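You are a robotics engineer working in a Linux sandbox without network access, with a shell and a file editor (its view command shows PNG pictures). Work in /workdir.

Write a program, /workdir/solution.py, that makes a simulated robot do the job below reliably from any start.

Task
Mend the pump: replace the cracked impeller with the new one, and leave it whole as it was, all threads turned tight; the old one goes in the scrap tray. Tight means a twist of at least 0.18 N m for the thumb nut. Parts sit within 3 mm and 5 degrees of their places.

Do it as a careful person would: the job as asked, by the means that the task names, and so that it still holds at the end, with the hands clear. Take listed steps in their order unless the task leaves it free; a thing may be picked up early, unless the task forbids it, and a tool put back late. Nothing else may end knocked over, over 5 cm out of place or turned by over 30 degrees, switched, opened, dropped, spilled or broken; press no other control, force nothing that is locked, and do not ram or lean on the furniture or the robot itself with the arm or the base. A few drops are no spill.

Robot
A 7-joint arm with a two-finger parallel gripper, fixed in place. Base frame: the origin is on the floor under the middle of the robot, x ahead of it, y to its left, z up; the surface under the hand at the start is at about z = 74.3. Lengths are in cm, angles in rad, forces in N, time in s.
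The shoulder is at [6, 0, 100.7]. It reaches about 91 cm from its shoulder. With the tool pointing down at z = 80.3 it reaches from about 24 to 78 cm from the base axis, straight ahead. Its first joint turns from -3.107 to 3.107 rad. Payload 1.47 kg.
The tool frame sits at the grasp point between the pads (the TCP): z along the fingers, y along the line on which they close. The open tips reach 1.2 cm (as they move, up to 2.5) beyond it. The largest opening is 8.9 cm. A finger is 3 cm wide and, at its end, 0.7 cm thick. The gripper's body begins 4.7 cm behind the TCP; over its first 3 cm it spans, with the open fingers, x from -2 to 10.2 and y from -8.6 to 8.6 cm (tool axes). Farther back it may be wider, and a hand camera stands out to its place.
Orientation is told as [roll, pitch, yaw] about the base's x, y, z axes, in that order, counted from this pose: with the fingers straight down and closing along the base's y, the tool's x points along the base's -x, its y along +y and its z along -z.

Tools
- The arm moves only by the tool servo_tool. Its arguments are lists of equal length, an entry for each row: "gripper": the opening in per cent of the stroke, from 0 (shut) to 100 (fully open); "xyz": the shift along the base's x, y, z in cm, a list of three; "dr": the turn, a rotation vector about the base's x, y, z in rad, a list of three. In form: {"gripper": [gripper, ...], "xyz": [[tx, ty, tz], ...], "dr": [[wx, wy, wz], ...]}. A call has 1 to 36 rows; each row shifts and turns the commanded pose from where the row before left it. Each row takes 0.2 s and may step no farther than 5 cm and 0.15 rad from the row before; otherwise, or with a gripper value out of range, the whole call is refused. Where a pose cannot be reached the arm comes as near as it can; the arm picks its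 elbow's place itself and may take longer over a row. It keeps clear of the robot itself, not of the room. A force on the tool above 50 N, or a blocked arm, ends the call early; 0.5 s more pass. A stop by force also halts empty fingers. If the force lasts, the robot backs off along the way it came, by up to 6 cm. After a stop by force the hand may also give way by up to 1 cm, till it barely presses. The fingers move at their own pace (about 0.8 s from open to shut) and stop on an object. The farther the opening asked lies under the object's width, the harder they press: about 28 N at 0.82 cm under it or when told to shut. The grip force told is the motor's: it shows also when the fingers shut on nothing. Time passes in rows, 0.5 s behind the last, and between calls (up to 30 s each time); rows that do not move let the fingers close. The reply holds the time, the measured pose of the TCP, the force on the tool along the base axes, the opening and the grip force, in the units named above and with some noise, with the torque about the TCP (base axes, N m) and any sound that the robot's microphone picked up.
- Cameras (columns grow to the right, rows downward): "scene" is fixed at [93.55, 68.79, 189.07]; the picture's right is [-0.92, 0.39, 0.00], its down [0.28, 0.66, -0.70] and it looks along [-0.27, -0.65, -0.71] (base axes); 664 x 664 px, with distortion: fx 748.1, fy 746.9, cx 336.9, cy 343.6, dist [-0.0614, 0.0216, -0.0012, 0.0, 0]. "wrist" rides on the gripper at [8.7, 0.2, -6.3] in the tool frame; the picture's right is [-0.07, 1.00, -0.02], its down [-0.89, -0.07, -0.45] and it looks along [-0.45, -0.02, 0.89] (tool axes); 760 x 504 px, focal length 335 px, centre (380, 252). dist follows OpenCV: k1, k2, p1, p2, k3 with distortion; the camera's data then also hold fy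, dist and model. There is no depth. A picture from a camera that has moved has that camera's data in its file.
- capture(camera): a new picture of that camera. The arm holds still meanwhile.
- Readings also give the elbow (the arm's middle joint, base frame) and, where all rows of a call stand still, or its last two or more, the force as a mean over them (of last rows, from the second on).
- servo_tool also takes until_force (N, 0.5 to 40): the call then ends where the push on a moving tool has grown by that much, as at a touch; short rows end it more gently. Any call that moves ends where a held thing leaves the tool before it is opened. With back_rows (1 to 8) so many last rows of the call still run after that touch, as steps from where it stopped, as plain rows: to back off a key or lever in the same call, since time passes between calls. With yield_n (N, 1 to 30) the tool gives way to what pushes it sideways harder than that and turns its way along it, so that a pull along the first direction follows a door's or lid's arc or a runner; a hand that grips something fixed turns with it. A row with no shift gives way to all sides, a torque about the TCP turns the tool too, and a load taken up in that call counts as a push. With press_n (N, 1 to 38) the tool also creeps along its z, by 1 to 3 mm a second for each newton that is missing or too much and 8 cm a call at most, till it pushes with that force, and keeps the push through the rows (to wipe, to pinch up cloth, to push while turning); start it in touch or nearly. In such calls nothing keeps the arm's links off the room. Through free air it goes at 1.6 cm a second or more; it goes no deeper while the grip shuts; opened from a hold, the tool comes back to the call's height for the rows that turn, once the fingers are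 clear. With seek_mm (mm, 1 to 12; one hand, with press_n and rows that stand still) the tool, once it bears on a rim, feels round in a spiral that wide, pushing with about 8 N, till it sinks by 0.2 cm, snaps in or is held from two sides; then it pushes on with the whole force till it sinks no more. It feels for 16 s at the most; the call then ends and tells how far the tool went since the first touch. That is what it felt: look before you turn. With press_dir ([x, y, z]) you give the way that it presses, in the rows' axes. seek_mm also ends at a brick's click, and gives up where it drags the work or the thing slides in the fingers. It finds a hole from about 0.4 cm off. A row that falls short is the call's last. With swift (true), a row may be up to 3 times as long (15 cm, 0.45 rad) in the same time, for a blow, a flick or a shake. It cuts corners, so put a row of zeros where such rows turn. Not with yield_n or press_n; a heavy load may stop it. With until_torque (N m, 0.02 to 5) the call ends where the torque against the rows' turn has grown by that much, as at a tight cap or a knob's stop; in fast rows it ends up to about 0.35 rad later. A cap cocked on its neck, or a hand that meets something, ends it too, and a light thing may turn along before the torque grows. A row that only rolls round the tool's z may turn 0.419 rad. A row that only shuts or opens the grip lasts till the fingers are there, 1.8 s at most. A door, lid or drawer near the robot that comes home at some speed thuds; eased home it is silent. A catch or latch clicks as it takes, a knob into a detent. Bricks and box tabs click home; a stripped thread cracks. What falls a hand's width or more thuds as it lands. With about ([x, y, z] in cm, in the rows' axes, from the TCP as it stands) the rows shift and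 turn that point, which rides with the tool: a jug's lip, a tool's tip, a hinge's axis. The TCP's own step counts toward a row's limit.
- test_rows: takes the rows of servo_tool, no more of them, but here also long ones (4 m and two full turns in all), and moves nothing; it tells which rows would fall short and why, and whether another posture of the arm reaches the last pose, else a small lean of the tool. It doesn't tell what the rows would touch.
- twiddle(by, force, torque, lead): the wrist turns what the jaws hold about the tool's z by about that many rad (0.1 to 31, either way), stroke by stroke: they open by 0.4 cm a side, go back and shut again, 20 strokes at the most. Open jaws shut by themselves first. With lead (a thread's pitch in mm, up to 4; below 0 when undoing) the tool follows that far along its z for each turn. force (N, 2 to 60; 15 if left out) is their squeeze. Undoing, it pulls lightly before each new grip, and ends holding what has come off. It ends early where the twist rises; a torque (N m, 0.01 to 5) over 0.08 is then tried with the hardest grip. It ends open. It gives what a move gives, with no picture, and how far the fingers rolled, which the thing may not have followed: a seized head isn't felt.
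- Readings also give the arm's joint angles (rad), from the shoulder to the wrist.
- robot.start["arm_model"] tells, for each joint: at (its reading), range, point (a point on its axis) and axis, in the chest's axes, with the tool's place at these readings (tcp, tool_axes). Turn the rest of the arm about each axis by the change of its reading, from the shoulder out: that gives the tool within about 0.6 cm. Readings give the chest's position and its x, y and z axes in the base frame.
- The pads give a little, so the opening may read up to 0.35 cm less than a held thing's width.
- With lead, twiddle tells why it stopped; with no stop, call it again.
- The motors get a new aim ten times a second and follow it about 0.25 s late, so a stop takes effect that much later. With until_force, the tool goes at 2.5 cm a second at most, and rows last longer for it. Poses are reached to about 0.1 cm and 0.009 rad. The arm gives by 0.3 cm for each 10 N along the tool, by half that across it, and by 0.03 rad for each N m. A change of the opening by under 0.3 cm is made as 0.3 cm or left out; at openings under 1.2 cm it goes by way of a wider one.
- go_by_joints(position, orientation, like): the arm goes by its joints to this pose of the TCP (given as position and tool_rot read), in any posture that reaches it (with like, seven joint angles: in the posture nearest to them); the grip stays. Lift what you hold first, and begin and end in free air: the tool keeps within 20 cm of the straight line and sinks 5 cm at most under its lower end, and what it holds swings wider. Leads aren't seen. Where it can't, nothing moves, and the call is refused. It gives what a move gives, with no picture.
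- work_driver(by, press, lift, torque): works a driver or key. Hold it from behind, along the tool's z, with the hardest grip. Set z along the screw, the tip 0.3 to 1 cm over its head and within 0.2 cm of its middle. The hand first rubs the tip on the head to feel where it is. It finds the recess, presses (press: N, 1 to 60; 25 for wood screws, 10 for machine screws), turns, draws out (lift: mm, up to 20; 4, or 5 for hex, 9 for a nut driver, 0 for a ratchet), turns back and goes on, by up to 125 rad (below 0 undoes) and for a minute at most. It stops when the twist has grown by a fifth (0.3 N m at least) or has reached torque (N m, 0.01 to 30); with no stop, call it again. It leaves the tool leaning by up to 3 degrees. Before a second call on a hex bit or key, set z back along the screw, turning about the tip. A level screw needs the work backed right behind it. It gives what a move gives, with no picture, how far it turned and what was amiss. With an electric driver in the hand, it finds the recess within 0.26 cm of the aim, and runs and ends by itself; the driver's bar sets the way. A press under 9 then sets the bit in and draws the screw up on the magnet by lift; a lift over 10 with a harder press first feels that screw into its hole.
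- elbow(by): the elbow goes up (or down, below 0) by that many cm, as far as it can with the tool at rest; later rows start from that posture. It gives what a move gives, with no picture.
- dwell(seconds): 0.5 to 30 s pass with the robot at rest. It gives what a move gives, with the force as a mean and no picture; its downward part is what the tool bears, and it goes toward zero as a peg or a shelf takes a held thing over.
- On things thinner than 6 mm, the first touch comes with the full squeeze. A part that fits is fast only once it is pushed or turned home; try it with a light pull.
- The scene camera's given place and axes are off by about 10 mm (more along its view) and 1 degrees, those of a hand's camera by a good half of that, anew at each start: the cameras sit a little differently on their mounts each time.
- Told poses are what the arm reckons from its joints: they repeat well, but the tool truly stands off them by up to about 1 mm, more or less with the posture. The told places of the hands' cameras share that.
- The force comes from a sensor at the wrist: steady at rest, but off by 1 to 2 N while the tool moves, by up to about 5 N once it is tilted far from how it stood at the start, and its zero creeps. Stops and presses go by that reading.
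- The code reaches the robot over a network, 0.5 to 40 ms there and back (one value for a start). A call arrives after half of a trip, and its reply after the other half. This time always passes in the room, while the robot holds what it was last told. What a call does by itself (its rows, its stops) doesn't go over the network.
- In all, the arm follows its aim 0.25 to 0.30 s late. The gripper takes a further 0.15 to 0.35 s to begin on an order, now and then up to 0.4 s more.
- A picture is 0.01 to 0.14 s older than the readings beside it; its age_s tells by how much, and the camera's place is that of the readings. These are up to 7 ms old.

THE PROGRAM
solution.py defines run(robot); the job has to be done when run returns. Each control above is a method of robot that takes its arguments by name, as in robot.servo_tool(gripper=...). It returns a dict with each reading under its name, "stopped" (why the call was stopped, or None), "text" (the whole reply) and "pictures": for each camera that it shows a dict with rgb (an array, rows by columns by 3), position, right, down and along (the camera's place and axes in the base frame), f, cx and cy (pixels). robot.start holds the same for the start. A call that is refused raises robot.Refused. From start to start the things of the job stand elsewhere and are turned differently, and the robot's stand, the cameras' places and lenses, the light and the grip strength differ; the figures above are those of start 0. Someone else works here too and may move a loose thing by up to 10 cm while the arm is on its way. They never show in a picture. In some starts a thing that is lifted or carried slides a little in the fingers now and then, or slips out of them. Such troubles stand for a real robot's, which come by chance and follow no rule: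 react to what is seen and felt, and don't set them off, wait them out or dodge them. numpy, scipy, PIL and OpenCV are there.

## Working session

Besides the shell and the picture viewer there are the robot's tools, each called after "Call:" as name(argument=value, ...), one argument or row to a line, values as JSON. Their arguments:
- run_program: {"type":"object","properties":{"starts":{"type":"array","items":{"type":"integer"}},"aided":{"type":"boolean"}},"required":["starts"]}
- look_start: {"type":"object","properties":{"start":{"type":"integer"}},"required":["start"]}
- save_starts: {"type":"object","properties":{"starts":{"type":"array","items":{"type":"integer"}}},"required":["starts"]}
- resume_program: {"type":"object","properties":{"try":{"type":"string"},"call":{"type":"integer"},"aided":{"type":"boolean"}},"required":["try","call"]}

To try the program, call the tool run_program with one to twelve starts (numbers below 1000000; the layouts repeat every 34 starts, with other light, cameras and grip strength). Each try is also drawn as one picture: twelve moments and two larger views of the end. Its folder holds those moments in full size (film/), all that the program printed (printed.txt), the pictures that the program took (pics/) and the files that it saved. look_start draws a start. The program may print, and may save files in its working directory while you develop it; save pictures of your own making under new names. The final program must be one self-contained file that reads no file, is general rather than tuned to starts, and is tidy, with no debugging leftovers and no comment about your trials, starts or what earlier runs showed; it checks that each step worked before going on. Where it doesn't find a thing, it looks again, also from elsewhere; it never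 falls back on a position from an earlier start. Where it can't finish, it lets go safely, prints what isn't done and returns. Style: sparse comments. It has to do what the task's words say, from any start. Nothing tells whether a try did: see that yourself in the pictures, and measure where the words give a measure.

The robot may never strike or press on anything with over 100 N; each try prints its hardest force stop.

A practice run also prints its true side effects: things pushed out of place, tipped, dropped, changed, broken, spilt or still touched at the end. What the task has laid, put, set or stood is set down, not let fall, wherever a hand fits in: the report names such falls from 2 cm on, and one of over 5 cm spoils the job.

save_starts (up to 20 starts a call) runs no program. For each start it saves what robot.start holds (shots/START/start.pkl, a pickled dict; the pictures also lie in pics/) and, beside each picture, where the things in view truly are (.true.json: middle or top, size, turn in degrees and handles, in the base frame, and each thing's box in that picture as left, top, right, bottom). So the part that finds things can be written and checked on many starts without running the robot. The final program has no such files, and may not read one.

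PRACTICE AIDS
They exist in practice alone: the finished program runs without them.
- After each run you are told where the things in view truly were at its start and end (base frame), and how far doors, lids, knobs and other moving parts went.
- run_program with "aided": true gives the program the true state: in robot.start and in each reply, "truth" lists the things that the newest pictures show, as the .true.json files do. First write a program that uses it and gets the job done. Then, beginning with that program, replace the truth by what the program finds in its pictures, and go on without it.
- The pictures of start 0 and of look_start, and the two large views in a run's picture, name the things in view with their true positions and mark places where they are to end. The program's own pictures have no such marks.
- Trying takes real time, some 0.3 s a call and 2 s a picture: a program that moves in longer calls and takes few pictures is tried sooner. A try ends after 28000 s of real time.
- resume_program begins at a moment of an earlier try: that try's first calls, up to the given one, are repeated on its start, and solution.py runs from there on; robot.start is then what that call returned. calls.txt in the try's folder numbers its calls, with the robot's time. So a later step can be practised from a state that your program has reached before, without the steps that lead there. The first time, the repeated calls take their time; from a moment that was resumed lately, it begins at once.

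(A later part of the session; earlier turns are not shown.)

```bash
cd /workdir && wc -l src/*.py && cat dev/clean.sh dev/build.sh && cat src/p5b_bench.py
```

```text
  200 src/p1_shapes.py
  162 src/p2_parts.py
  242 src/p3_vision.py
   78 src/p4_table.py
  174 src/p5_arm.py
  182 src/p5b_bench.py
  194 src/p6_job.py
  268 src/p6b_job.py
  244 src/p6c_job.py
 1744 total
#!/bin/bash
cd /workdir; export LC_ALL=C
cat src/p[1-6]*.py > solution.py
(cd /tmp && python -c "import runpy; runpy.run_path('/workdir/solution.py')"); wc solution.py
#!/bin/bash
# build.sh tail-file [state-file]
cd /workdir; export LC_ALL=C
cat src/p[1-6]*.py dev/tail.py > solution.py
if [ -n "$2" ]; then echo "BLOB='$(base64 -w0 $2)'; CALL=$(basename $2 .bin | cut -d_ -f2)" >> solution.py; fi
cat $1 >> solution.py
(cd /tmp && python -c "import runpy; runpy.run_path('/workdir/solution.py')")
# ---------------------------------------------------------------- what is where

SURE = 0.5     # the agreement from which a shape counts as seen
LIKELY = 0.33  # and from which it is worth a closer look
YELLOW = (0.26, 0.68, 0.98)

Sighting = namedtuple("Sighting", "merit stance pose", defaults=(0.0, None, None))


def hand_points(gap):
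    """Points on the fingers (the first 18), their links, the camera and the wrist, in the tool's frame."""
    tip = finger_reach(gap)
    fingers = [[x, side * (gap / 2 + out), tip - up] for out, up in ((0, 0), (0.7, 0), (1.4, 2.5), (4.2, 6))
               for x in (-1.5, 0, 1.5) for side in (-1, 1)]
    camera = list(product((6.5, 10.5), (-4, 0, 4), (-4.7, -8)))
    wrist = [r * heading(a) - back * UP for r, back in ((3.5, 8), (4.5, 12), (4.5, 16), (4.5, 20), (8, 25))
             for a in np.arange(8) * np.pi / 4]
    return np.vstack([fingers, camera, wrist])


class Bench:
    """The pump, its parts, the tray and the table round them."""

    def __init__(self, shoulder):
        self.shoulder = shoulder
        self.nuts = [make_nut(side) for side in (-1, 1)]
        self.strainer, self.housing = make_strainer(), make_housing()
        self.old, self.new = make_impeller("cracked impeller"), make_impeller("new impeller")
        self.new.colour = np.array(YELLOW)
        self.covers = [self.housing, self.strainer] + self.nuts
        self.impellers = [self.old, self.new]
        self.parts = self.covers + self.impellers
        self.whole, self.motor = make_pump(self.covers), motor_shape()
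        self.pump = self.tray = self.plan = None
        self.bare = self.openness = self.tabletop = self.doubtful = self.spot_cost = None

    @property
    def scale(self):
        return self.pump.scale

    @property
    def table(self):
        return self.pump.p[2]

    @property
    def top(self):
        return self.table + self.whole.height * self.scale

    def home(self, part):
        return self.pump.compose(part.seat)

    def is_home(self, part):
        offset = self.home(part).to_local(part.pose.p)
        return part.stance is part.upright and np.hypot(*offset[:2]) < 0.6 and abs(offset[2]) < 0.9

    def in_tray(self, point):
        return (np.abs(self.tray.to_local(point)) < np.multiply(TRAY, [0.42, 0.42, 0.8])).all()

    def on_pump(self, point):
        return point[2] > self.table + 4

    def take_stock(self, views):
        """Notes the covers' places and colours, and maps the table."""
        for part in self.covers:
            part.pose = self.home(part)
            self.note_colour(part, views)
        plan = self.plan = Plan(self.pump)
        plain, seen = np.sum([plain_cells(view, self.pump) for view in views], axis=0)
        self.bare = plain > 0.5 * seen
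        self.openness = plan.share(self.bare, 2)
        out = plan.distance(self.shoulder)
        known = (plain > 0) | (board_distance(self.pump, plan.points) < 2) | (plan.distance(self.tray.p) < 9)
        known = plan.clearance(~known) < 4
        self.tabletop = known & (out > 20) & (out < 85)
        # Whatever stands behind the pump may be tall.
        self.doubtful = (plan.clearance(known) < 4) & (out > flat_distance(self.pump.p, self.shoulder))
        # Parts are best laid near the pump and far from the table's edges.
        cost = 0.02 * plan.distance(self.pump.p) - 2 * plan.share(self.bare & (out < 78), 11)
        self.spot_cost = np.where((out > 32) & (out < 66), cost, np.inf)

    def note_colour(self, part, views):
        part.colour = np.median(np.vstack([colours_inside(view, part.stance.shape, part.pose) for view in views]), axis=0)

    def solids(self, but):
        others = [(part.stance.shape, part.pose) for part in self.parts if part is not but and part.pose]
        return [(self.motor, self.pump), (tray_shape(), self.tray)] + others

    # ------------------------------------------------------------ finding a part in a picture

    def levels(self):
        """The heights at which a part may rest, each with a test of where."""
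        def off_board(points):
            return (np.abs(self.pump.to_local(points)[..., :2]) > np.subtract(BOARD[:2], 0.5)).any(-1)

        def on_board(points):
            return board_distance(self.pump, points) < 0.5

        def over_motor(points):
            return np.linalg.norm(self.pump.to_local(points)[..., :2], axis=-1) < STUD + 1.5

        high = [PLATE, SHAFT_TOP, PLATE + BODY + EAR / 2, STUD_TOP, self.whole.height]
        levels = [(0.0, off_board), (BOARD[2], on_board)] + [(z, over_motor) for z in high]
        return [(self.table + z * self.scale, where) for z, where in levels]

    def sighting(self, view, part, stance, pose, doubt=0.0):
        merit = agreement(view, stance.shape, pose) - doubt
        seen = colours_inside(view, stance.shape, pose)
        if part.colour is not None and len(seen):
            merit -= 0.5 * max(0.7 - likeness(seen, part.colour).mean(), 0)
        for other in self.nuts + self.impellers:
            if other is not part and other.pose and other.upright.span >= part.upright.span:
                merit -= 0.4 * (np.linalg.norm(pose.p - other.pose.p) < other.upright.span + 0.3)
        return Sighting(merit - 0.1 * sum(np.linalg.norm(pose.p - miss) < 1.5 for miss in part.misses), stance, pose)

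    def seek(self, view, part, nearby=False, stances=None):
        """The likeliest sighting of a part: close to where it was last, or else anywhere."""
        eye, solids = view.camera().p, self.solids(part)
        if nearby:
            places = [(at_height(part.pose.p, z), 2, where) for z, where in self.levels() if abs(z - part.pose.p[2]) < 1.3]
        else:
            places = [(at_height(self.pump.p, z), 9 if self.on_pump(z * UP) else 50, where) for z, where in self.levels()]
        found = []
        for stance, (centre, radius, where) in product(stances or part.stances, places):
            def allowed(points):
                fine = where(points) & self.plan.lookup(self.tabletop, points)
                for shape, pose in solids:
                    fine[fine] = ~shape.hides(pose.to_local(points[fine]), pose.to_local(eye))
                return fine

            for pose in search(view, stance, centre, radius, (self.scale,), 8 if radius > 9 else 2, allowed=allowed):
                pose = fit([view], stance.shape, pose, [1, 1, 0.02, 0, 0, 0.2 * bool(stance.period), 0])
                found.append(self.sighting(view, part, stance, turned_right(view, stance, pose)))
        found.sort(key=lambda seen: -seen.merit)
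        if not found or found[0].merit < SURE + 0.2:
            for _, stance, pose in found[:3] + [(0, part.stance, part.pose)] * nearby:
                found += self.leaning(view, part, stance, pose)
        return max(found, key=lambda seen: seen.merit, default=Sighting())

    def leaning(self, view, part, stance, level):
        """Sightings of a part that is propped up on something."""
        lean = min(0.7 / stance.span, 0.4)
        for tip in [np.zeros(3)] + [lean * heading(k * np.pi / 2) for k in range(4)]:
            start = level.swung(turn(tip), level.to_world(UP * stance.height / 2))
            pose = fit([view], stance.shape, start, [1, 1, 0.4, 0.1, 0.1, 0.2 * bool(stance.period), 0])
            if pose.p[2] > self.table - 0.15 and abs(pose.p[2] - level.p[2]) < 1.3 and pose.tilt < 0.7:
                yield self.sighting(view, part, stance, pose, doubt=0.12)

    def believe(self, part, seen):
        """Takes a sighting as true. A symmetrical part is taken to have turned the least that it can have."""
        pose, period = seen.pose, seen.stance.period
        if period and part.pose:
            pose = pose.spun(period * np.round(wrap(part.pose.yaw - pose.yaw) / period))
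        part.stance, part.pose = seen.stance, pose

    # ------------------------------------------------------------ room for the hand and for parts

    def crowding(self, part, tools, gap):
        """For each pose of the tool, how much is in the hand's way; from about 1 on it would touch."""
        hand = hand_points(gap)
        points = np.array([tool.to_world(hand) for tool in tools])
        room = np.min([pose.scale * shape.distance(pose.to_local(points)) for shape, pose in self.solids(part)], axis=0)
        fingers, body = points[:, :12], points[:, 18:]
        low = body[..., 2] < self.table + 5
        unsure = self.plan.lookup(self.doubtful, body) | low & ~self.plan.lookup(self.bare, body)
        return (2.5 * np.maximum(0.5 - room[:, :18].min(1), 0) + 0.5 * np.maximum(2.5 - room[:, 18:].min(1), 0)
                + 2.5 * unsure.mean(1) + 0.3 * (1 - self.plan.lookup(self.openness, fingers).min(1)))

    def open_spots(self, part, shunned):
        """The best bare places for a part, and the room round each cell of the plan."""
        plan, free = self.plan, self.bare & (self.plan.distance(self.tray.p) > 8)
        for shape, pose in self.solids(part):
            free &= shape.distance(pose.to_local(plan.points + UP * 0.3)) > 1
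        for point in shunned:
            free &= plan.distance(point) > part.stance.span
        room = plan.clearance(free)
        chosen = (room > 2 + min(part.stance.span, 3)) & (np.indices(room.shape) % 4 == 0).all(0)
        chosen &= np.isfinite(self.spot_cost)
        if not chosen.any():
            raise Trouble(f"there is no room to set the {part.name} down")
        return plan.points[chosen][np.argsort(self.spot_cost[chosen])[:150]], room
```

```bash
cd /workdir && cat src/p6_job.py src/p6b_job.py
```

```text
# ---------------------------------------------------------------- the job

TABLE = 74.3             # roughly; it is measured
THREAD = 0.1             # the studs' pitch
TWISTS = (0.27, 0.23)    # N m: aimed at, and made do with where the pads slip; tight is 0.18
PITCHES = (-0.38, 1.12)  # how far the hand can pitch at the table, with its camera down and up

# pitch: about the line on which the fingers close; offset: of the part across the fingers' width
Grip = namedtuple("Grip", "yaw pitch offset", defaults=(0.0, 0.0))


class Job:
    def __init__(self, robot):
        self.robot, self.arm = robot, Arm(robot)
        self.bench = Bench(self.arm.shoulder)

    # ------------------------------------------------------------ getting about

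    @property
    def scale(self):
        return self.bench.scale

    @property
    def work_yaw(self):
        """The hand's yaw at the pump: the fingers close across the line of the studs."""
        pump = self.bench.pump
        return min((pump.yaw, pump.yaw + np.pi), key=lambda yaw: abs(self.arm.roll_at(pump.p, yaw)))

    @property
    def clear_height(self):
        part = self.arm.held
        return self.bench.top + (2 + max(part.in_hand.p[2], 2.5) if part else 7)

    def backed_out(self, tool):
        """The point over everything from which the tool points at where it is."""
        return tool.to_world(UP * (self.clear_height - tool.p[2]) / min(tool.R[2, 2], -0.7))

    def rise_clear(self):
        arm = self.arm
        if arm.tool.p[2] < self.clear_height - 0.6:
            point = at_height(self.backed_out(arm.tool), self.clear_height)
            arm.move(arm.pointing_down(point, arm.yaw), step=3.0)

    def travel(self, point, yaw, height=None):
        """Up, and over everything to above a point, or as far out towards it as is easy to reach."""
        arm = self.arm
        self.rise_clear()
        point = point - heading(arm.azimuth(point)) * max(flat_distance(point, arm.shoulder) - 70, 0)
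        if arm.fly(arm.pointing_down(at_height(point, height or self.clear_height), yaw)):
            raise Mishap("the arm met something on its way")

    def approach(self, target):
        """To a pose, from over everything unless it is at hand; tells whether the hand met something."""
        offset = self.arm.tool.inverse().compose(target)
        if np.hypot(*offset.p[:2]) > 2.5 or np.linalg.norm(rotation_vector(offset.R)) > 0.3:
            self.travel(self.backed_out(target), hand_yaw(target))
        return self.arm.move(target, until_force=6)

    # ------------------------------------------------------------ the survey

    def glimpses(self):
        arm, pictures = self.arm, self.robot.start["pictures"]
        yield View(pictures["wrist"], arm.tool, arm.gap)
        yield View(pictures["scene"])
        for azimuth in (-0.7, -1.4, 0.0, 0.7, 1.4):
            point = at_height(arm.shoulder + 48 * heading(azimuth), TABLE + 40)
            arm.fly(arm.pointing_down(point, arm.yaw_at(point, -2.6)))
            yield arm.look()

    def spot_pump(self, view, near, radius):
        whole, near = self.bench.whole, at_height(near, TABLE)
        shape = whole.shape
        if radius > 20:
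            board = Stance(shape.only(shape.rows[:, 2] == BOARD[2]), np.pi)
            poses = search(view, whole, near, radius, (0.95, 1.0, 1.05), 10, sketch=board)
        else:
            poses = search(view, whole, near, radius, np.arange(0.86, 1.15, 0.02), 3)
        poses = [fit([view], shape, pose, [1, 1, 1.5, 0.015, 0.015, 0.1, 0.04]) for pose in poses]
        best = max(poses, key=lambda pose: agreement(view, shape, pose), default=None)
        return turned_right(view, whole, best) if best and agreement(view, shape, best) > SURE else None

    def find_pump(self):
        arm = self.arm
        for view in self.glimpses():
            pose = self.spot_pump(view, np.zeros(3), 85)
            if pose:
                arm.fly(arm.pointing_down(at_height(pose.p, TABLE + 32), arm.yaw_at(pose.p, -2.5)))
                view = arm.look()
                pose = self.spot_pump(view, pose.p, 9)
            if pose:
                self.bench.pump = pose
                return view
        raise Trouble("the pump is not to be seen")

    def measure_pump(self):
        """Measures the pump together with the wrist camera's mount; gives the views that it took."""
        arm, bench = self.arm, self.bench
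        views = [self.find_pump()]
        for roll in (-2.5, -1.2, 0.0, 1.3, 2.6):
            self.travel(bench.pump.p, arm.yaw_at(bench.pump.p, roll), bench.top + 8)
            views.append(arm.look())
        views += islice(self.lookouts(), 2)
        sightings = [(view, self.spot_pump(view, bench.pump.p, 3)) for view in views]
        sightings = [(view, pose) for view, pose in sightings if pose]
        for _, pose in sightings:
            alike = [(view, other) for view, other in sightings if abs(wrap(other.yaw - pose.yaw)) < 0.2]
            if len(alike) >= 5:
                break
        else:
            raise Mishap("the pump could not be measured")
        spread, mount_spread = [2, 2, 2, 0, 0, 0.1, 0.1], [0.6] * 3 + [0.012] * 3
        pose = reconcile(alike, bench.whole.shape, spread, mount_spread)
        bench.pump = fit(views, bench.whole.shape, pose, spread, (4, 3, 3, 2, 2, 2), mount_spread)
        return views

    def feel_height(self):
        """Level pictures can't tell the camera's height from the pump's; a touch can."""
        arm, bench = self.arm, self.bench
        self.travel(bench.pump.p, self.work_yaw)
        arm.jaws(0)
        if not arm.rise(-8, step=0.25, until_force=2.5):
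            raise Mishap("the pump's top is not where it was seen")
        error = arm.tool.p[2] - finger_reach(0) - bench.top
        arm.rise(3)
        bench.pump = bench.pump.shifted(UP * error)
        arm.mount[:3] -= error * arm.tool_in_camera.R[:, 2]

    def survey(self):
        views = self.measure_pump()[::-1]
        self.feel_height()
        self.locate_tray(views)
        self.bench.take_stock(views)
        view = self.locate(self.bench.new, views)
        self.bench.note_colour(self.bench.new, [view])

    # ------------------------------------------------------------ finding loose things

    def lookouts(self, near=None):
        """Views of the table: first from over a pose, then from places round the pump."""
        arm, pump = self.arm, self.bench.pump
        if near:
            first = np.clip(arm.roll, -2.4, 2.4)
            for roll in (first, first + 2.1, first - 2.1):
                self.travel(near.p, arm.yaw_at(near.p, np.clip(wrap(roll), -Arm.ROLL, Arm.ROLL)), self.bench.top + 7)
                yield arm.look()
        outward = heading(arm.azimuth(pump.p))
        for along, across, roll in ((-17, -15, 2.7), (-17, 15, -2.7), (-9, 18, 0), (-9, -18, 0),
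                                    (-3, -22, 1.6), (-3, 22, -1.6), (2, 0, 0)):
            point = pump.p + along * outward + across * np.cross(UP, outward)
            self.travel(point, arm.yaw_at(point, roll), self.bench.table + 36)
            yield arm.look()

    def locate_tray(self, views=()):
        """Finds the tray; gives the view that shows it."""
        for view in chain(views, self.lookouts(self.bench.tray)):
            tray = find_tray(view, self.bench.pump)
            if tray:
                self.bench.tray = tray
                return view
        raise Trouble("the scrap tray is not to be seen")

    def locate(self, part, views=()):
        """Finds a loose part, where it was last or anywhere; gives the view that shows it."""
        bench, best, shown = self.bench, Sighting(), None
        for view in chain(views, self.lookouts(part.pose)):
            seen = bench.seek(view, part, True, [part.stance]) if part.pose else Sighting()
            if seen.merit < SURE:
                seen = bench.seek(view, part)
            if seen.merit > best.merit:
                best, shown = seen, view
            if best.merit > SURE + 0.1:
                break
        if best.merit < LIKELY:
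            raise Trouble(f"the {part.name} is not to be seen")
        bench.believe(part, best)
        return shown

    # ------------------------------------------------------------ taking a part

    def opening_for(self, part):
        return part.stance.width * self.scale + (1.1 if part in self.bench.nuts else 1.5)

    def grip_pose(self, part, grip, back=0.0):
        """The tool's pose for a grip on a part, with the fingers' corners just clear of its support."""
        stance = part.stance
        point, width = part.pose.to_world(UP * stance.tips), stance.width * self.scale
        turned = self.arm.pointing_down(point + UP * 3, grip.yaw).R @ turn([0, grip.pitch, 0])
        dip = abs(turned[2, 0]) * 1.5 + turned[2, 0] * grip.offset + abs(turned[2, 1]) * (width / 2 + 1.2)
        point = point + UP * max(dip + 0.12 - stance.tips * self.scale, 0)
        return Pose(point - turned @ [grip.offset, 0, finger_reach(width) + back], turned)

    def over(self, part, grip, by):
        return self.grip_pose(part, grip, (part.stance.height - part.stance.tips) * self.scale + by)

    def grip_yaws(self, part):
        if not part.stance.period:
            yaws = self.work_yaw + np.arange(12) * np.pi / 6
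        elif part in self.bench.impellers and part.stance is part.upright:
            yaws = self.handy_yaw(part) + np.arange(12) * np.pi / 6
        else:
            yaws = part.pose.yaw + np.array([0, np.pi])
        return [yaw for yaw in yaws if abs(self.arm.roll_at(part.pose.p, yaw)) < Arm.ROLL + 0.15]

    def handy_yaw(self, part):
        """The hand's yaw on a loose part that comes to the working yaw at the pump."""
        if part.stance is part.upright and part.stance.period:
            return self.work_yaw + part.pose.yaw - self.bench.home(part).yaw
        return self.work_yaw

    def choose_grip(self, part, failed):
        """The grip on a loose part that is squarest and has most room, and is unlike those that failed."""
        arm, bench = self.arm, self.bench
        pitches = (0, 0.15, -0.15, 0.3, -0.3, 0.45, -0.45, 0.6)
        offsets = (0, 0.45, -0.45, 0.9, -0.9, 1.3, -1.3) if part in bench.nuts else (0, 0.6, -0.6)
        grips = [Grip(*values) for values in product(self.grip_yaws(part), pitches, offsets)]
        tools = [self.grip_pose(part, grip) for grip in grips]
        cost = bench.crowding(part, tools, self.opening_for(part))
        point, reach = part.pose.to_world(UP * part.stance.tips), finger_reach(part.stance.width * self.scale)
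        handy = self.handy_yaw(part)
        for i, (grip, tool) in enumerate(zip(grips, tools)):
            shallow = tool.to_local(point)[2] - reach
            cost[i] += 2 * abs(grip.pitch) + 0.4 * abs(grip.offset) + 1.5 * shallow + 10 * (not arm.reaches(tool))
            cost[i] += 0.04 * part.stance.span * abs(wrap(grip.yaw - handy))
            for other in failed:
                cost[i] += 2 * np.exp(-(wrap(grip.yaw - other.yaw) / 0.5) ** 2 - ((grip.pitch - other.pitch) / 0.2) ** 2)
        return grips[cost.argmin()]

    def hover(self, part, grip):
        """Brings the open fingers just over a part; tells whether they got there."""
        self.arm.jaws(self.opening_for(part))
        return not self.approach(self.over(part, grip, 1.0))

    def look_closely(self, part):
        """From just over a part, sees how it lies; tells whether it is there."""
        seen = self.bench.seek(self.arm.look(), part, nearby=True)
        if seen.merit < LIKELY:
            part.misses.append(part.pose.p)
            return False
        self.bench.believe(part, seen)
        return True

    def come_over(self, part, failed):
        """Finds a loose part and brings the fingers just over it; gives the grip that they are set for."""
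        self.locate(part)
        for _ in range(8):
            stance, pose, grip = part.stance, part.pose, self.choose_grip(part, failed)
            if not self.hover(part, grip):
                failed.append(grip)
                self.locate(part)
            elif not self.look_closely(part):
                self.locate(part)
            elif part.stance is stance and flat_distance(part.pose.p, pose.p) < 1:
                alike = min(stance.period / len(stance.aliases), np.pi)
                turned = wrap(part.pose.yaw - pose.yaw, alike) if alike else 0.0
                if abs(turned) < 0.15:
                    return grip._replace(yaw=grip.yaw + turned)
        raise Mishap(f"the hand can't get at the {part.name}")

    def close_on(self, part, grip):
        """From just over a part, takes it; tells whether the fingers hold it."""
        arm, target = self.arm, self.grip_pose(part, grip)
        arm.settle(self.over(part, grip, 0.4), 0.1)
        if not arm.move(target, step=0.3, until_force=4):
            arm.settle(target)
        elif arm.tool.p[2] - target.p[2] < 0.45:
            arm.rise(0.15)
        else:
            return False
        return self.shut_on(part)

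    def shut_on(self, part):
        arm = self.arm
        arm.jaws(0)
        if not 0.5 < arm.gap / (part.stance.width * self.scale) < 1.2:
            arm.jaws(self.opening_for(part))
            return False
        pose = part.pose if part.stance.period else part.pose.spun(arm.yaw - part.pose.yaw)
        held = arm.tool.inverse().compose(pose)
        # The pads set the part's axis square to the line on which they close.
        squaring = turn(np.cross(held.R[:, 2], unit(held.R[:, 2] * [1, 0, 1])))
        arm.held, part.in_hand = part, held.swung(squaring, UP * (finger_reach(arm.gap) - 0.5))
        return True

    def check_grip(self, part):
        """Sees how the part sits in the fingers now."""
        view = self.arm.look()
        pose = find_in_hand(view, part.stance, view.tool.compose(part.in_hand))
        if pose:
            part.in_hand = view.tool.inverse().compose(pose)

    def is_square(self, part):
        """Whether the part is so held that it can be fitted."""
        tilt = np.pi - part.in_hand.tilt
        if part.stance is not part.upright:
            return False
        if part in self.bench.nuts:
            return tilt < 0.1
        tool = self.seat_pose(part)
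        return tilt < 0.2 and abs(self.arm.roll_at(tool.p, hand_yaw(tool))) < Arm.ROLL + 0.2

    def check_square(self, part):
        self.check_grip(part)
        if not self.is_square(part):
            raise Mishap(f"the {part.name} has shifted in the fingers")

    def pick(self, part, to_fit):
        """Finds a part and takes it up; upright and squarely, if it is to be fitted."""
        failed = []
        for _ in range(12):
            grip = self.come_over(part, failed)
            if self.bench.is_home(part):
                self.unseat(part)
            elif to_fit and not failed and self.can_turn(part):
                if not self.turn_over(part):
                    failed.append(Grip(part.pose.yaw, PITCHES[1]))
                continue
            elif self.close_on(part, grip):
                self.arm.rise(0.6, step=0.4)
                self.back_off(3)
            else:
                failed.append(grip)
                continue
            if not to_fit or self.is_square(part):
                return
            self.park(part)
            failed.clear()
        raise Trouble(f"the {part.name} could not be picked up")

    # ------------------------------------------------------------ righting a toppled part

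    def turning_yaws(self, point):
        """The yaws at which the hand pitches across the arm, where the wrist is freest."""
        return [self.arm.yaw_at(point, side * np.pi / 2 + more) for side in (-1, 1) for more in (0, 0.25, -0.25)]

    def turning_poses(self, part, pose):
        """The tool's poses for taking a toppled part pitched one way, and laying it down pitched the other."""
        stance, width = part.stance, part.stance.width * self.scale
        lay = PITCHES[0] - 0.085 * max(stance.span - 1.5, 0)
        take, margin = min(PITCHES[1], lay + stance.tilt), 0.17 * width
        pivot = np.array([margin - 1.5, 0, finger_reach(width) - margin])
        low = max(stance.waist * self.scale, 0.15 + margin * (np.sin(take) + np.cos(take)))
        poses = []
        for pitch, height in ((take, low), (lay, stance.span * self.scale)):
            turned = yaw_matrix(pose.yaw) @ TOOL_DOWN @ turn([0, pitch, 0])
            poses.append(Pose(pose.p + height * UP - turned @ pivot, turned))
        return poses

    def turning_cost(self, part, poses):
        arm = self.arm
        tools = [tool for pose in poses for tool in self.turning_poses(part, pose)]
        cost = self.bench.crowding(part, tools, self.opening_for(part)) + [10 * (not arm.reaches(tool)) for tool in tools]
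        askew = np.array([abs(abs(arm.roll_at(pose.p, pose.yaw)) - np.pi / 2) for pose in poses])
        return cost.reshape(-1, 2).max(1) + 3 * np.maximum(askew - 0.3, 0)

    def can_turn(self, part):
        """Whether the part is toppled and has room to be turned where it lies."""
        if part.stance is part.upright:
            return False
        yaws = [part.pose.yaw] if part.stance.period else self.turning_yaws(part.pose.p)
        poses = [part.pose.spun(yaw - part.pose.yaw) for yaw in yaws]
        cost = self.turning_cost(part, poses)
        part.pose = poses[cost.argmin()]
        return cost.min() < 0.8 and part.pose.p[2] < self.bench.table + 0.3

    def turn_over(self, part):
        """Turns a toppled part by up to a quarter turn towards upright; tells whether it did."""
        arm, stance = self.arm, part.stance
        take, lay = self.turning_poses(part, part.pose)
        self.travel(part.pose.p, part.pose.yaw)
        if arm.move(take.shifted(UP * (stance.height + 2)), until_force=12):
            return False
        arm.settle(take.shifted(UP * (stance.height + 0.5)), 0.1)
        if arm.touch(stance.height + 1.0, 4):
            arm.rise(0.15)
        if arm.tool.p[2] - take.p[2] > 0.5 or not self.shut_on(part):
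            arm.rise(stance.height + 2)
            return False
        arm.rise(stance.span + 1, step=0.7)
        arm.move(lay.shifted(UP * 2), step=0.5)
        arm.touch(3.5)
        left = stance.tilt - arm.tool.compose(part.in_hand).tilt
        point = at_height(arm.tool.compose(part.in_hand).to_world(UP * stance.waist), part.pose.p[2])
        arm.jaws(self.opening_for(part))
        part.stance = min(part.stances, key=lambda other: abs(other.tilt - left))
        part.pose = Pose(point, part.pose.yaw, self.scale)
        arm.rise(stance.span + 2.5, step=0.5)
        return True

    # ------------------------------------------------------------ setting a part down

    def carrying(self, part, point, yaw):
        """The tool's pose for holding a part level at a point, leaning only where the reach needs it."""
        turned = Pose(point, yaw_matrix(yaw) @ TOOL_DOWN).compose(part.in_hand).yaw
        tool = Pose(point, turned, self.scale).compose(part.in_hand.inverse())
        return tool.swung(self.arm.pointing_down(tool.p, 0.0).R @ TOOL_DOWN, point)

    def lowest(self, part, tool):
        foot = tool.compose(part.in_hand).to_world(part.stance.shape.rows[:, :3] * [1, 1, 0])
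        return min(foot[:, 2].min(), tool.to_world(hand_points(self.arm.gap))[:, 2].min())

    def placing_cost(self, part, tools):
        cost = self.bench.crowding(part, tools, self.opening_for(part))
        for i, tool in enumerate(tools):
            yaw = hand_yaw(tool)
            cost[i] += 0.05 * abs(wrap(yaw - self.work_yaw)) + 10 * (abs(self.arm.roll_at(tool.p, yaw)) > Arm.ROLL - 0.1)
        return cost

    def choose_spot(self, part, shunned):
        """A bare place for the held part and the hand's yaw there; for a toppled one, with room to turn it."""
        bench, upright = self.bench, part.stance is part.upright
        points, room = bench.open_spots(part, shunned)
        level_yaws = self.work_yaw + np.arange(8) * np.pi / 4
        spots = [(point, yaw) for point in points for yaw in (level_yaws if upright else self.turning_yaws(point))]
        tools = [self.carrying(part, point, yaw) for point, yaw in spots]
        poses = [tool.compose(part.in_hand) for tool in tools]
        outlines = np.array([pose.to_world(part.stance.shape.rows[::6, :3]) for pose in poses])
        cost = bench.plan.lookup(bench.spot_cost, np.array([point for point, _ in spots]))
        cost += 2 * np.maximum(2.5 - bench.plan.lookup(room, outlines).min(1), 0) + self.placing_cost(part, tools)
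        if not upright:
            cost += 2 * self.turning_cost(part, poses)
        return spots[cost.argmin()]

    def back_off(self, by):
        self.arm.move(self.arm.tool.shifted(-by * self.arm.tool.R[:, 2]), step=0.7)

    def let_go(self, part):
        arm = self.arm
        pose = arm.tool.compose(part.in_hand)
        part.pose = Pose(pose.p, pose.yaw, self.scale)
        arm.jaws(self.opening_for(part))
        self.back_off(finger_reach(arm.gap) - part.in_hand.to_world(UP * part.stance.height)[2] + 1)

    def set_down(self, part, point, yaw, slack):
        """Lowers the part till it stands; keeps hold of it if it meets something more than slack too soon."""
        arm = self.arm
        self.travel(self.backed_out(self.carrying(part, point, yaw)), yaw)
        self.check_grip(part)
        target = self.carrying(part, point, yaw)
        above = target.shifted(UP * (point[2] + 1.2 - self.lowest(part, target)))
        if (arm.move(above, until_force=5) or arm.touch(3.5)) and self.lowest(part, arm.tool) - point[2] < slack:
            self.let_go(part)
            return True
        return False

    def park(self, part):
        shunned = []
        for slack in (0.6, 0.6, 1.2, 2.0):
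            point, yaw = self.choose_spot(part, shunned)
            if self.set_down(part, point, yaw, slack):
                return
            shunned.append(point)
        raise Trouble(f"the {part.name} could not be set down")

    def free_hand(self):
        part = self.arm.held
        if part:
            part.pose = self.arm.tool.compose(part.in_hand)
            if self.bench.is_home(part):
                self.let_go(part)
            else:
                self.park(part)
```

```bash
cd /workdir && cat src/p6c_job.py src/p5_arm.py
```

```text
    # ------------------------------------------------------------ stripping the pump

    def entry(self, part):
        """How far over its seat a part meets the shaft or the studs."""
        return ((SHAFT_TOP if part in self.bench.impellers else STUD_TOP) - part.seat.p[2]) * self.scale

    def take_seated(self, part, yaw):
        part.pose = self.bench.home(part)
        if not (self.hover(part, Grip(yaw)) and self.close_on(part, Grip(yaw))):
            raise Mishap(f"the {part.name} could not be gripped")

    def regrip(self, nut, roll):
        """Lets go of a nut on its stud, rolls the wrist round and takes the nut again."""
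        arm = self.arm
        arm.jaws(self.opening_for(nut))
        target = self.grip_pose(nut, Grip(arm.yaw_at(nut.pose.p, roll)))
        if flat_distance(arm.tool.p, target.p) > 0.3:
            arm.settle(self.grip_pose(nut, Grip(arm.yaw)), 0.1)
        arm.spin(roll - arm.roll, rise=target.p[2] - arm.tool.p[2])
        arm.settle(target, 0.1)
        if not self.shut_on(nut):
            raise Mishap("a thumb nut is not on its stud")

    def unscrew(self, nut):
        arm, stroke = self.arm, 2 * Arm.ROLL
        rise = THREAD * stroke / (2 * np.pi)
        self.take_seated(nut, arm.yaw_at(nut.pose.p, -Arm.ROLL))
        for _ in range(16):
            arm.spin(stroke, rise)
            if arm.strain(0.35, 4):
                arm.rise(2.0, step=0.5)
                return
            nut.pose = nut.pose.shifted(UP * rise)
            self.regrip(nut, -Arm.ROLL)
        raise Trouble("a thumb nut does not come off")

    def pull_off(self, part):
        arm = self.arm
        self.take_seated(part, self.work_yaw)
        free = arm.tool.p[2] + self.entry(part) + 0.2
        if part in self.bench.impellers or arm.rise(free - arm.tool.p[2], step=0.25, until_force=15):
            if not arm.strain(max(free - arm.tool.p[2], 0.2), 40):
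                raise Mishap(f"the {part.name} does not come off")
        arm.rise(1.0, step=0.3)

    def unseat(self, part):
        if part in self.bench.nuts:
            self.unscrew(part)
        else:
            self.pull_off(part)

    def take_off(self, part):
        bench = self.bench
        self.free_hand()
        if part.in_hand is None:
            self.unseat(part)
        else:
            self.come_over(part, [])
            if not bench.on_pump(part.pose.p) and not bench.in_tray(part.pose.p):
                return
            self.pick(part, to_fit=False)
        self.park(part)

    def read_shaft(self):
        """Sees by the old impeller's bore how the shaft is turned."""
        bench, old = self.bench, self.bench.old
        for yaw in self.work_yaw + np.array([0.0, 0.8, -0.8]):
            old.pose = bench.home(old)
            self.hover(old, Grip(yaw))
            view = self.arm.look()
            seen = bench.seek(view, old, True, [old.upright])
            if seen.merit > SURE:
                old.seat = bench.new.seat = Pose(old.seat.p, seen.pose.yaw - bench.pump.yaw)
                old.pose = bench.home(old)
                bench.note_colour(old, [view])
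                return
        raise Trouble("the cracked impeller is not to be seen")

    def scrap(self, part):
        bench = self.bench
        self.free_hand()
        if part.in_hand is None:
            self.read_shaft()
            self.unseat(part)
        else:
            try:
                self.pick(part, to_fit=False)
            except Trouble:
                if self.arm.held or not bench.in_tray(part.pose.p):
                    raise
                return
        for slack in (1.0, 1.0, 1.5, 2.0):
            self.locate_tray()
            point, yaws = bench.tray.p + UP * TRAY_FLOOR, self.work_yaw + np.arange(12) * np.pi / 6
            cost = self.placing_cost(part, [self.carrying(part, point, yaw) for yaw in yaws])
            if self.set_down(part, point, yaws[cost.argmin()], slack):
                self.locate(part, [self.locate_tray()])
                break
        if self.arm.held or not bench.in_tray(part.pose.p):
            raise Mishap(f"the {part.name} is not in the tray")

    # ------------------------------------------------------------ building it up

    def seat_pose(self, part):
        """The tool's pose that holds the part on its seat. An impeller fits either way round."""
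        turns = (0.0, np.pi) if part in self.bench.impellers else (0.0,)
        poses = [self.bench.home(part).spun(angle).compose(part.in_hand.inverse()) for angle in turns]
        return min(poses, key=lambda tool: abs(self.arm.roll_at(tool.p, hand_yaw(tool))))

    def insert(self, part):
        """Lowers a part onto the studs or the shaft, trying round about where it does not go on."""
        arm, entry, keyed = self.arm, self.entry(part), part in self.bench.impellers
        force, enough = (18, entry - 0.65) if keyed else (4, 0.28)
        self.travel(self.bench.pump.p, hand_yaw(self.seat_pose(part)))
        self.check_square(part)
        arm.move(self.seat_pose(part).shifted(UP * (entry + 1.2)), until_force=5)
        for attempt in range(8):
            self.check_square(part)
            target = self.seat_pose(part).shifted(0.09 * np.sqrt(attempt) * heading(2.4 * attempt))
            arm.settle(target.shifted(UP * (entry + 0.6)), 0.1)
            arm.settle(target.shifted(UP * (entry + 0.25)), 0.04)
            arm.touch(entry + 0.7)
            if arm.tool.p[2] - target.p[2] > 0.2:
                arm.strain(target.p[2] + 0.15 - arm.tool.p[2], force)
            left = arm.tool.p[2] - target.p[2]
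            if left < enough:
                self.let_go(part)
                return
            arm.rise(entry + 1.0 - left + 0.03 * force, step=0.4)
        raise Mishap(f"the {part.name} does not go on")

    def press_home(self, part, force):
        """Pushes on a fitted part's top with the shut fingers, and feels that it is right down."""
        arm, home = self.arm, self.bench.home(part)
        rim = 1.6 * (part is self.bench.housing) * arm.tool.R[:, 1]
        top = home.to_world(UP * part.upright.height) + at_height(rim, finger_reach(0))
        arm.jaws(0)
        arm.settle(arm.pointing_down(at_height(top, arm.tool.p[2]), arm.yaw), 0.1)
        for _ in range(3):
            met = arm.touch(arm.tool.p[2] - top[2] + 0.6)
            if met and force:
                arm.strain(-2.0, force)
            left = arm.tool.p[2] - top[2]
            arm.rise(1.5)
            if met and abs(left) < 0.25:
                part.pose = home
                return
        raise Mishap(f"the {part.name} is not right down on its seat")

    def start_nut(self, nut):
        """Sets a nut on its stud and turns it till the thread holds it."""
        arm, seat = self.arm, self.bench.home(nut).p
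        yaw, tip = arm.yaw_at(seat, Arm.ROLL), seat + UP * self.entry(nut)
        for attempt in range(6):
            self.travel(seat, yaw)
            arm.move(self.carrying(nut, tip + UP * 1.0, yaw), until_force=5)
            self.check_square(nut)
            target = self.carrying(nut, tip + 0.07 * np.sqrt(attempt) * heading(2.4 * attempt), yaw)
            arm.settle(target.shifted(UP * 0.3), 0.04)
            arm.touch(1.2)
            arm.rise(-0.2)
            axis = arm.tool.compose(nut.in_hand).p - arm.tool.p
            arm.spin(-5.2, -THREAD, pace=0.146, about=axis.tolist(), until_torque=0.12)
            height = arm.tool.compose(nut.in_hand).p[2]
            if not arm.strain(0.35, 5):
                nut.pose = Pose(at_height(seat, height), 0.0, self.scale)
                return
        self.rise_clear()
        raise Mishap("a thumb nut does not take on its thread")

    def run_down(self, nut):
        arm, stroke = self.arm, 2 * Arm.ROLL
        for _ in range(14):
            self.regrip(nut, Arm.ROLL)
            stopped = arm.spin(-stroke, -THREAD * stroke / (2 * np.pi), pace=0.25, until_torque=0.1)
            nut.pose = nut.pose.shifted(-UP * THREAD * (Arm.ROLL - arm.roll) / (2 * np.pi))
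            if stopped and nut.pose.p[2] - self.bench.home(nut).p[2] < 0.3:
                break
        self.let_go(nut)

    def put_on(self, part, force):
        self.free_hand()
        self.pick(part, to_fit=True)
        if part in self.bench.nuts:
            self.start_nut(part)
            self.run_down(part)
        else:
            self.insert(part)
        self.press_home(part, force)

    def tighten(self, nut):
        """Turns a nut till it has stood the full twist three times."""
        arm, stood = self.arm, 0
        self.free_hand()
        self.take_seated(nut, arm.yaw_at(nut.pose.p, 1.5))
        for torque in np.repeat(TWISTS, 5):
            arm.spin(-3.4, pace=0.1, until_torque=float(torque))
            stood += "torque" in str(arm.reading["stopped"])
            if stood == 3:
                self.let_go(nut)
                return
            self.regrip(nut, 1.5)
        raise Mishap("a thumb nut does not come tight")

    # ------------------------------------------------------------ all of it

    def steps(self):
        bench = self.bench
        nuts = list(zip(("first", "second"), bench.nuts))
        return ([("find the pump, the new impeller and the tray", self.survey)]
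                + [(f"take off the {which} thumb nut", partial(self.take_off, nut)) for which, nut in nuts]
                + [("take off the strainer", partial(self.take_off, bench.strainer)),
                   ("take off the housing", partial(self.take_off, bench.housing)),
                   ("put the cracked impeller in the tray", partial(self.scrap, bench.old)),
                   ("fit the new impeller", partial(self.put_on, bench.new, 36)),
                   ("fit the housing", partial(self.put_on, bench.housing, 8)),
                   ("fit the strainer", partial(self.put_on, bench.strainer, 8))]
                + [(f"screw on the {which} thumb nut", partial(self.put_on, nut, 0)) for which, nut in nuts]
                + [(f"tighten the {which} thumb nut", partial(self.tighten, nut)) for which, nut in nuts])

    def withdraw(self):
        for step in (self.free_hand, self.rise_clear):
            with suppress(Trouble, self.robot.Refused):
                step()


def persist(step):
    for _ in range(7):
        with suppress(Mishap):
            return step()
    return step()


def run(robot):
    job = Job(robot)
    steps = job.steps()
    try:
        while steps:
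            persist(steps[0][1])
            steps.pop(0)
        print("The pump is mended, and the cracked impeller is in the scrap tray.")
    except (Trouble, robot.Refused) as trouble:
        print(f"Stopped: {trouble}. Not done: {'; '.join(name for name, _ in steps)}.")
    job.withdraw()
# ---------------------------------------------------------------- the arm

class Trouble(Exception):
    """A step that could not be done."""


class Mishap(Trouble):
    """A step that went wrong, and may be tried again."""


class Arm:
    WRIST = (7.6, 24.7)  # the wrist joint, from a TCP that points down: towards the base, and up
    STRETCH = 64.2       # shoulder to wrist joint, with the elbow not quite straight
    ROLL = 2.7           # the last joint's usable turn, either way

    def __init__(self, robot):
        self.robot, self.reading = robot, robot.start
        self.shoulder = np.array(robot.start["chest position"], float) + [6.0, 0.0, 0.0]
        self.opening, self.held = 100.0, None
        self.mount, self.tare = np.zeros(6), np.zeros(3)
        self.tool_in_camera = View(robot.start["pictures"]["wrist"]).told.inverse().compose(self.tool)

    @property
    def tool(self):
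        turned = Rotation.from_euler("xyz", self.reading["tool_rot"]).as_matrix()
        return Pose(self.reading["position"], turned @ TOOL_DOWN)

    @property
    def yaw(self):
        return hand_yaw(self.tool)

    @property
    def gap(self):
        return self.reading["finger_gap"]

    @property
    def load(self):
        return self.reading["wrist_force"] - self.tare

    @property
    def twist(self):
        return self.reading["ft_torque"][2]

    @property
    def roll(self):
        joint = self.reading["joint angles"][6]
        return wrap(self.roll_at(self.tool.p, self.yaw) + joint) - joint

    def azimuth(self, point):
        return float(np.arctan2(point[1] - self.shoulder[1], point[0] - self.shoulder[0]))

    def roll_at(self, point, yaw):
        return wrap(yaw - self.azimuth(point) - np.pi)

    def yaw_at(self, point, roll):
        return self.azimuth(point) + np.pi + roll

    def reaches(self, tool):
        x, y, z = (tool.to_world(-self.WRIST[1] * UP) - self.shoulder) @ tool.R
        return np.hypot(np.hypot(x, y) - self.WRIST[0], z) < self.STRETCH

    def pointing_down(self, point, yaw):
        """The tool at a point, leaning outward as far as the reach needs it."""
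        axis = np.cross(heading(self.azimuth(point)), UP)
        for lean in np.arange(0, 0.9, 0.02):
            tool = Pose(point, turn(axis * lean) @ yaw_matrix(yaw) @ TOOL_DOWN)
            if self.reaches(tool):
                return tool
        raise Trouble("a place is out of the arm's reach")

    def note(self, reading):
        """Takes in a reply; tells whether the call was stopped."""
        self.reading = reading
        if self.held and (self.gap < 0.6 or "left the tool" in str(reading["stopped"])):
            part, self.held = self.held, None
            part.pose = self.tool.compose(part.in_hand)
            self.reading = self.robot.dwell(seconds=3)
            raise Mishap(f"the {part.name} slipped from the fingers")
        return bool(reading["stopped"])

    def fly(self, target):
        """Through free air to a pose, with the elbow up; tells whether it was stopped."""
        like = [self.azimuth(target.p), 0.3, 0.0, 1.3, 0.0, 1.3, -self.roll_at(target.p, hand_yaw(target))]
        angles = Rotation.from_matrix(target.R @ TOOL_DOWN).as_euler("xyz").tolist()
        try:
            stopped = self.note(self.robot.go_by_joints(position=target.p.tolist(), orientation=angles, like=like))
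        except self.robot.Refused:
            stopped = self.move(target, step=2.5)
        if not stopped:
            self.tare = np.array(self.reading["wrist_force"], float)
        return stopped

    def rows(self, shifts, turns=None, **options):
        """Runs the rows; tells whether they were stopped."""
        shifts = np.reshape(shifts, (-1, 3)).astype(float)
        turns = np.zeros_like(shifts) if turns is None else np.reshape(turns, (-1, 3))
        for i in range(0, len(shifts), 36):
            part = slice(i, i + 36)
            if self.note(self.robot.servo_tool(gripper=[self.opening] * len(shifts[part]),
                                               xyz=shifts[part].tolist(), dr=turns[part].tolist(), **options)):
                return True
        return False

    def move(self, target, step=4.0, **options):
        """Straight to a pose, round the way that the wrist allows; tells whether it was stopped."""
        start = self.tool
        swing = (self.yaw_at(target.p, self.roll_at(target.p, hand_yaw(target)))
                 - self.yaw_at(start.p, self.roll))
        tip = rotation_vector(yaw_matrix(-swing) @ target.R @ start.R.T)
        count = int(max(np.linalg.norm(target.p - start.p) / step, (abs(swing) + np.linalg.norm(tip)) / 0.145)) + 1
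        frames = [yaw_matrix(swing * t) @ turn(tip * t) for t in np.linspace(0, 1, count + 1)]
        turns = [rotation_vector(b @ a.T) for a, b in zip(frames, frames[1:])]
        rest = [np.zeros(3)]
        return self.rows([(target.p - start.p) / count] * count + rest, turns + rest, **options)

    def settle(self, target, within=0.05):
        for _ in range(3):
            tool = self.tool
            if (flat_distance(tool.p, target.p) < within and abs(tool.p[2] - target.p[2]) < 3 * within
                    and np.linalg.norm(rotation_vector(target.R @ tool.R.T)) < 0.12 * within):
                break
            self.move(target, step=1.0)

    def rise(self, by, step=2.0, **options):
        count = int(abs(by) / step) + 1
        return self.rows([UP * by / count] * count, **options)

    def touch(self, depth, force=3.0):
        """Creeps down till it pushes with this force, and eases off; tells whether the force came."""
        height = self.tool.p[2]
        if self.rise(-depth, step=max(0.1, depth / 35), until_force=force):
            return True
        if self.tool.p[2] > height - depth + 0.2:
            self.rise(self.tool.p[2] - height + depth)
        return False

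    def shed(self, load):
        """Steps so as to be rid of this load. The arm gives most on a slant, upward and outward."""
        slant = UP + 0.5 * heading(self.azimuth(self.tool.p))
        self.rows(0.028 * load + 0.035 * slant * (slant @ load))

    def ease(self):
        for _ in range(6):
            if np.linalg.norm(self.load) > 3:
                self.shed(self.load * min(1, 15 / np.linalg.norm(self.load)))

    def strain(self, travel, force):
        """Pulls straight up ever harder (or pushes, for a travel below 0), with no side load.
        Ends eased off, at that travel or that force; tells whether it went all the way."""
        goal, sense = self.tool.p[2] + travel, np.sign(travel)
        for _ in range(45):
            if sense * (self.tool.p[2] - goal) > 0 or -sense * self.load[2] > force:
                break
            self.shed(at_height(self.load, 4 * sense))
        went = sense * (self.tool.p[2] - goal) > 0
        self.ease()
        return went

    def spin(self, angle, rise=0.0, pace=0.41, **options):
        count = int(abs(angle) / pace) + 1
        return self.rows([UP * rise / count] * count, [UP * angle / count] * count, **options)

    def jaws(self, gap):
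        self.opening = float(np.clip(100 * gap / STROKE, 0, 100))
        if gap > 0:
            self.held = None
        self.rows(np.zeros(3))

    def look(self):
        view = View(self.robot.capture(camera="wrist")["pictures"]["wrist"], None, self.gap, self.mount)
        view.tool = view.told.compose(self.tool_in_camera)
        return view
```

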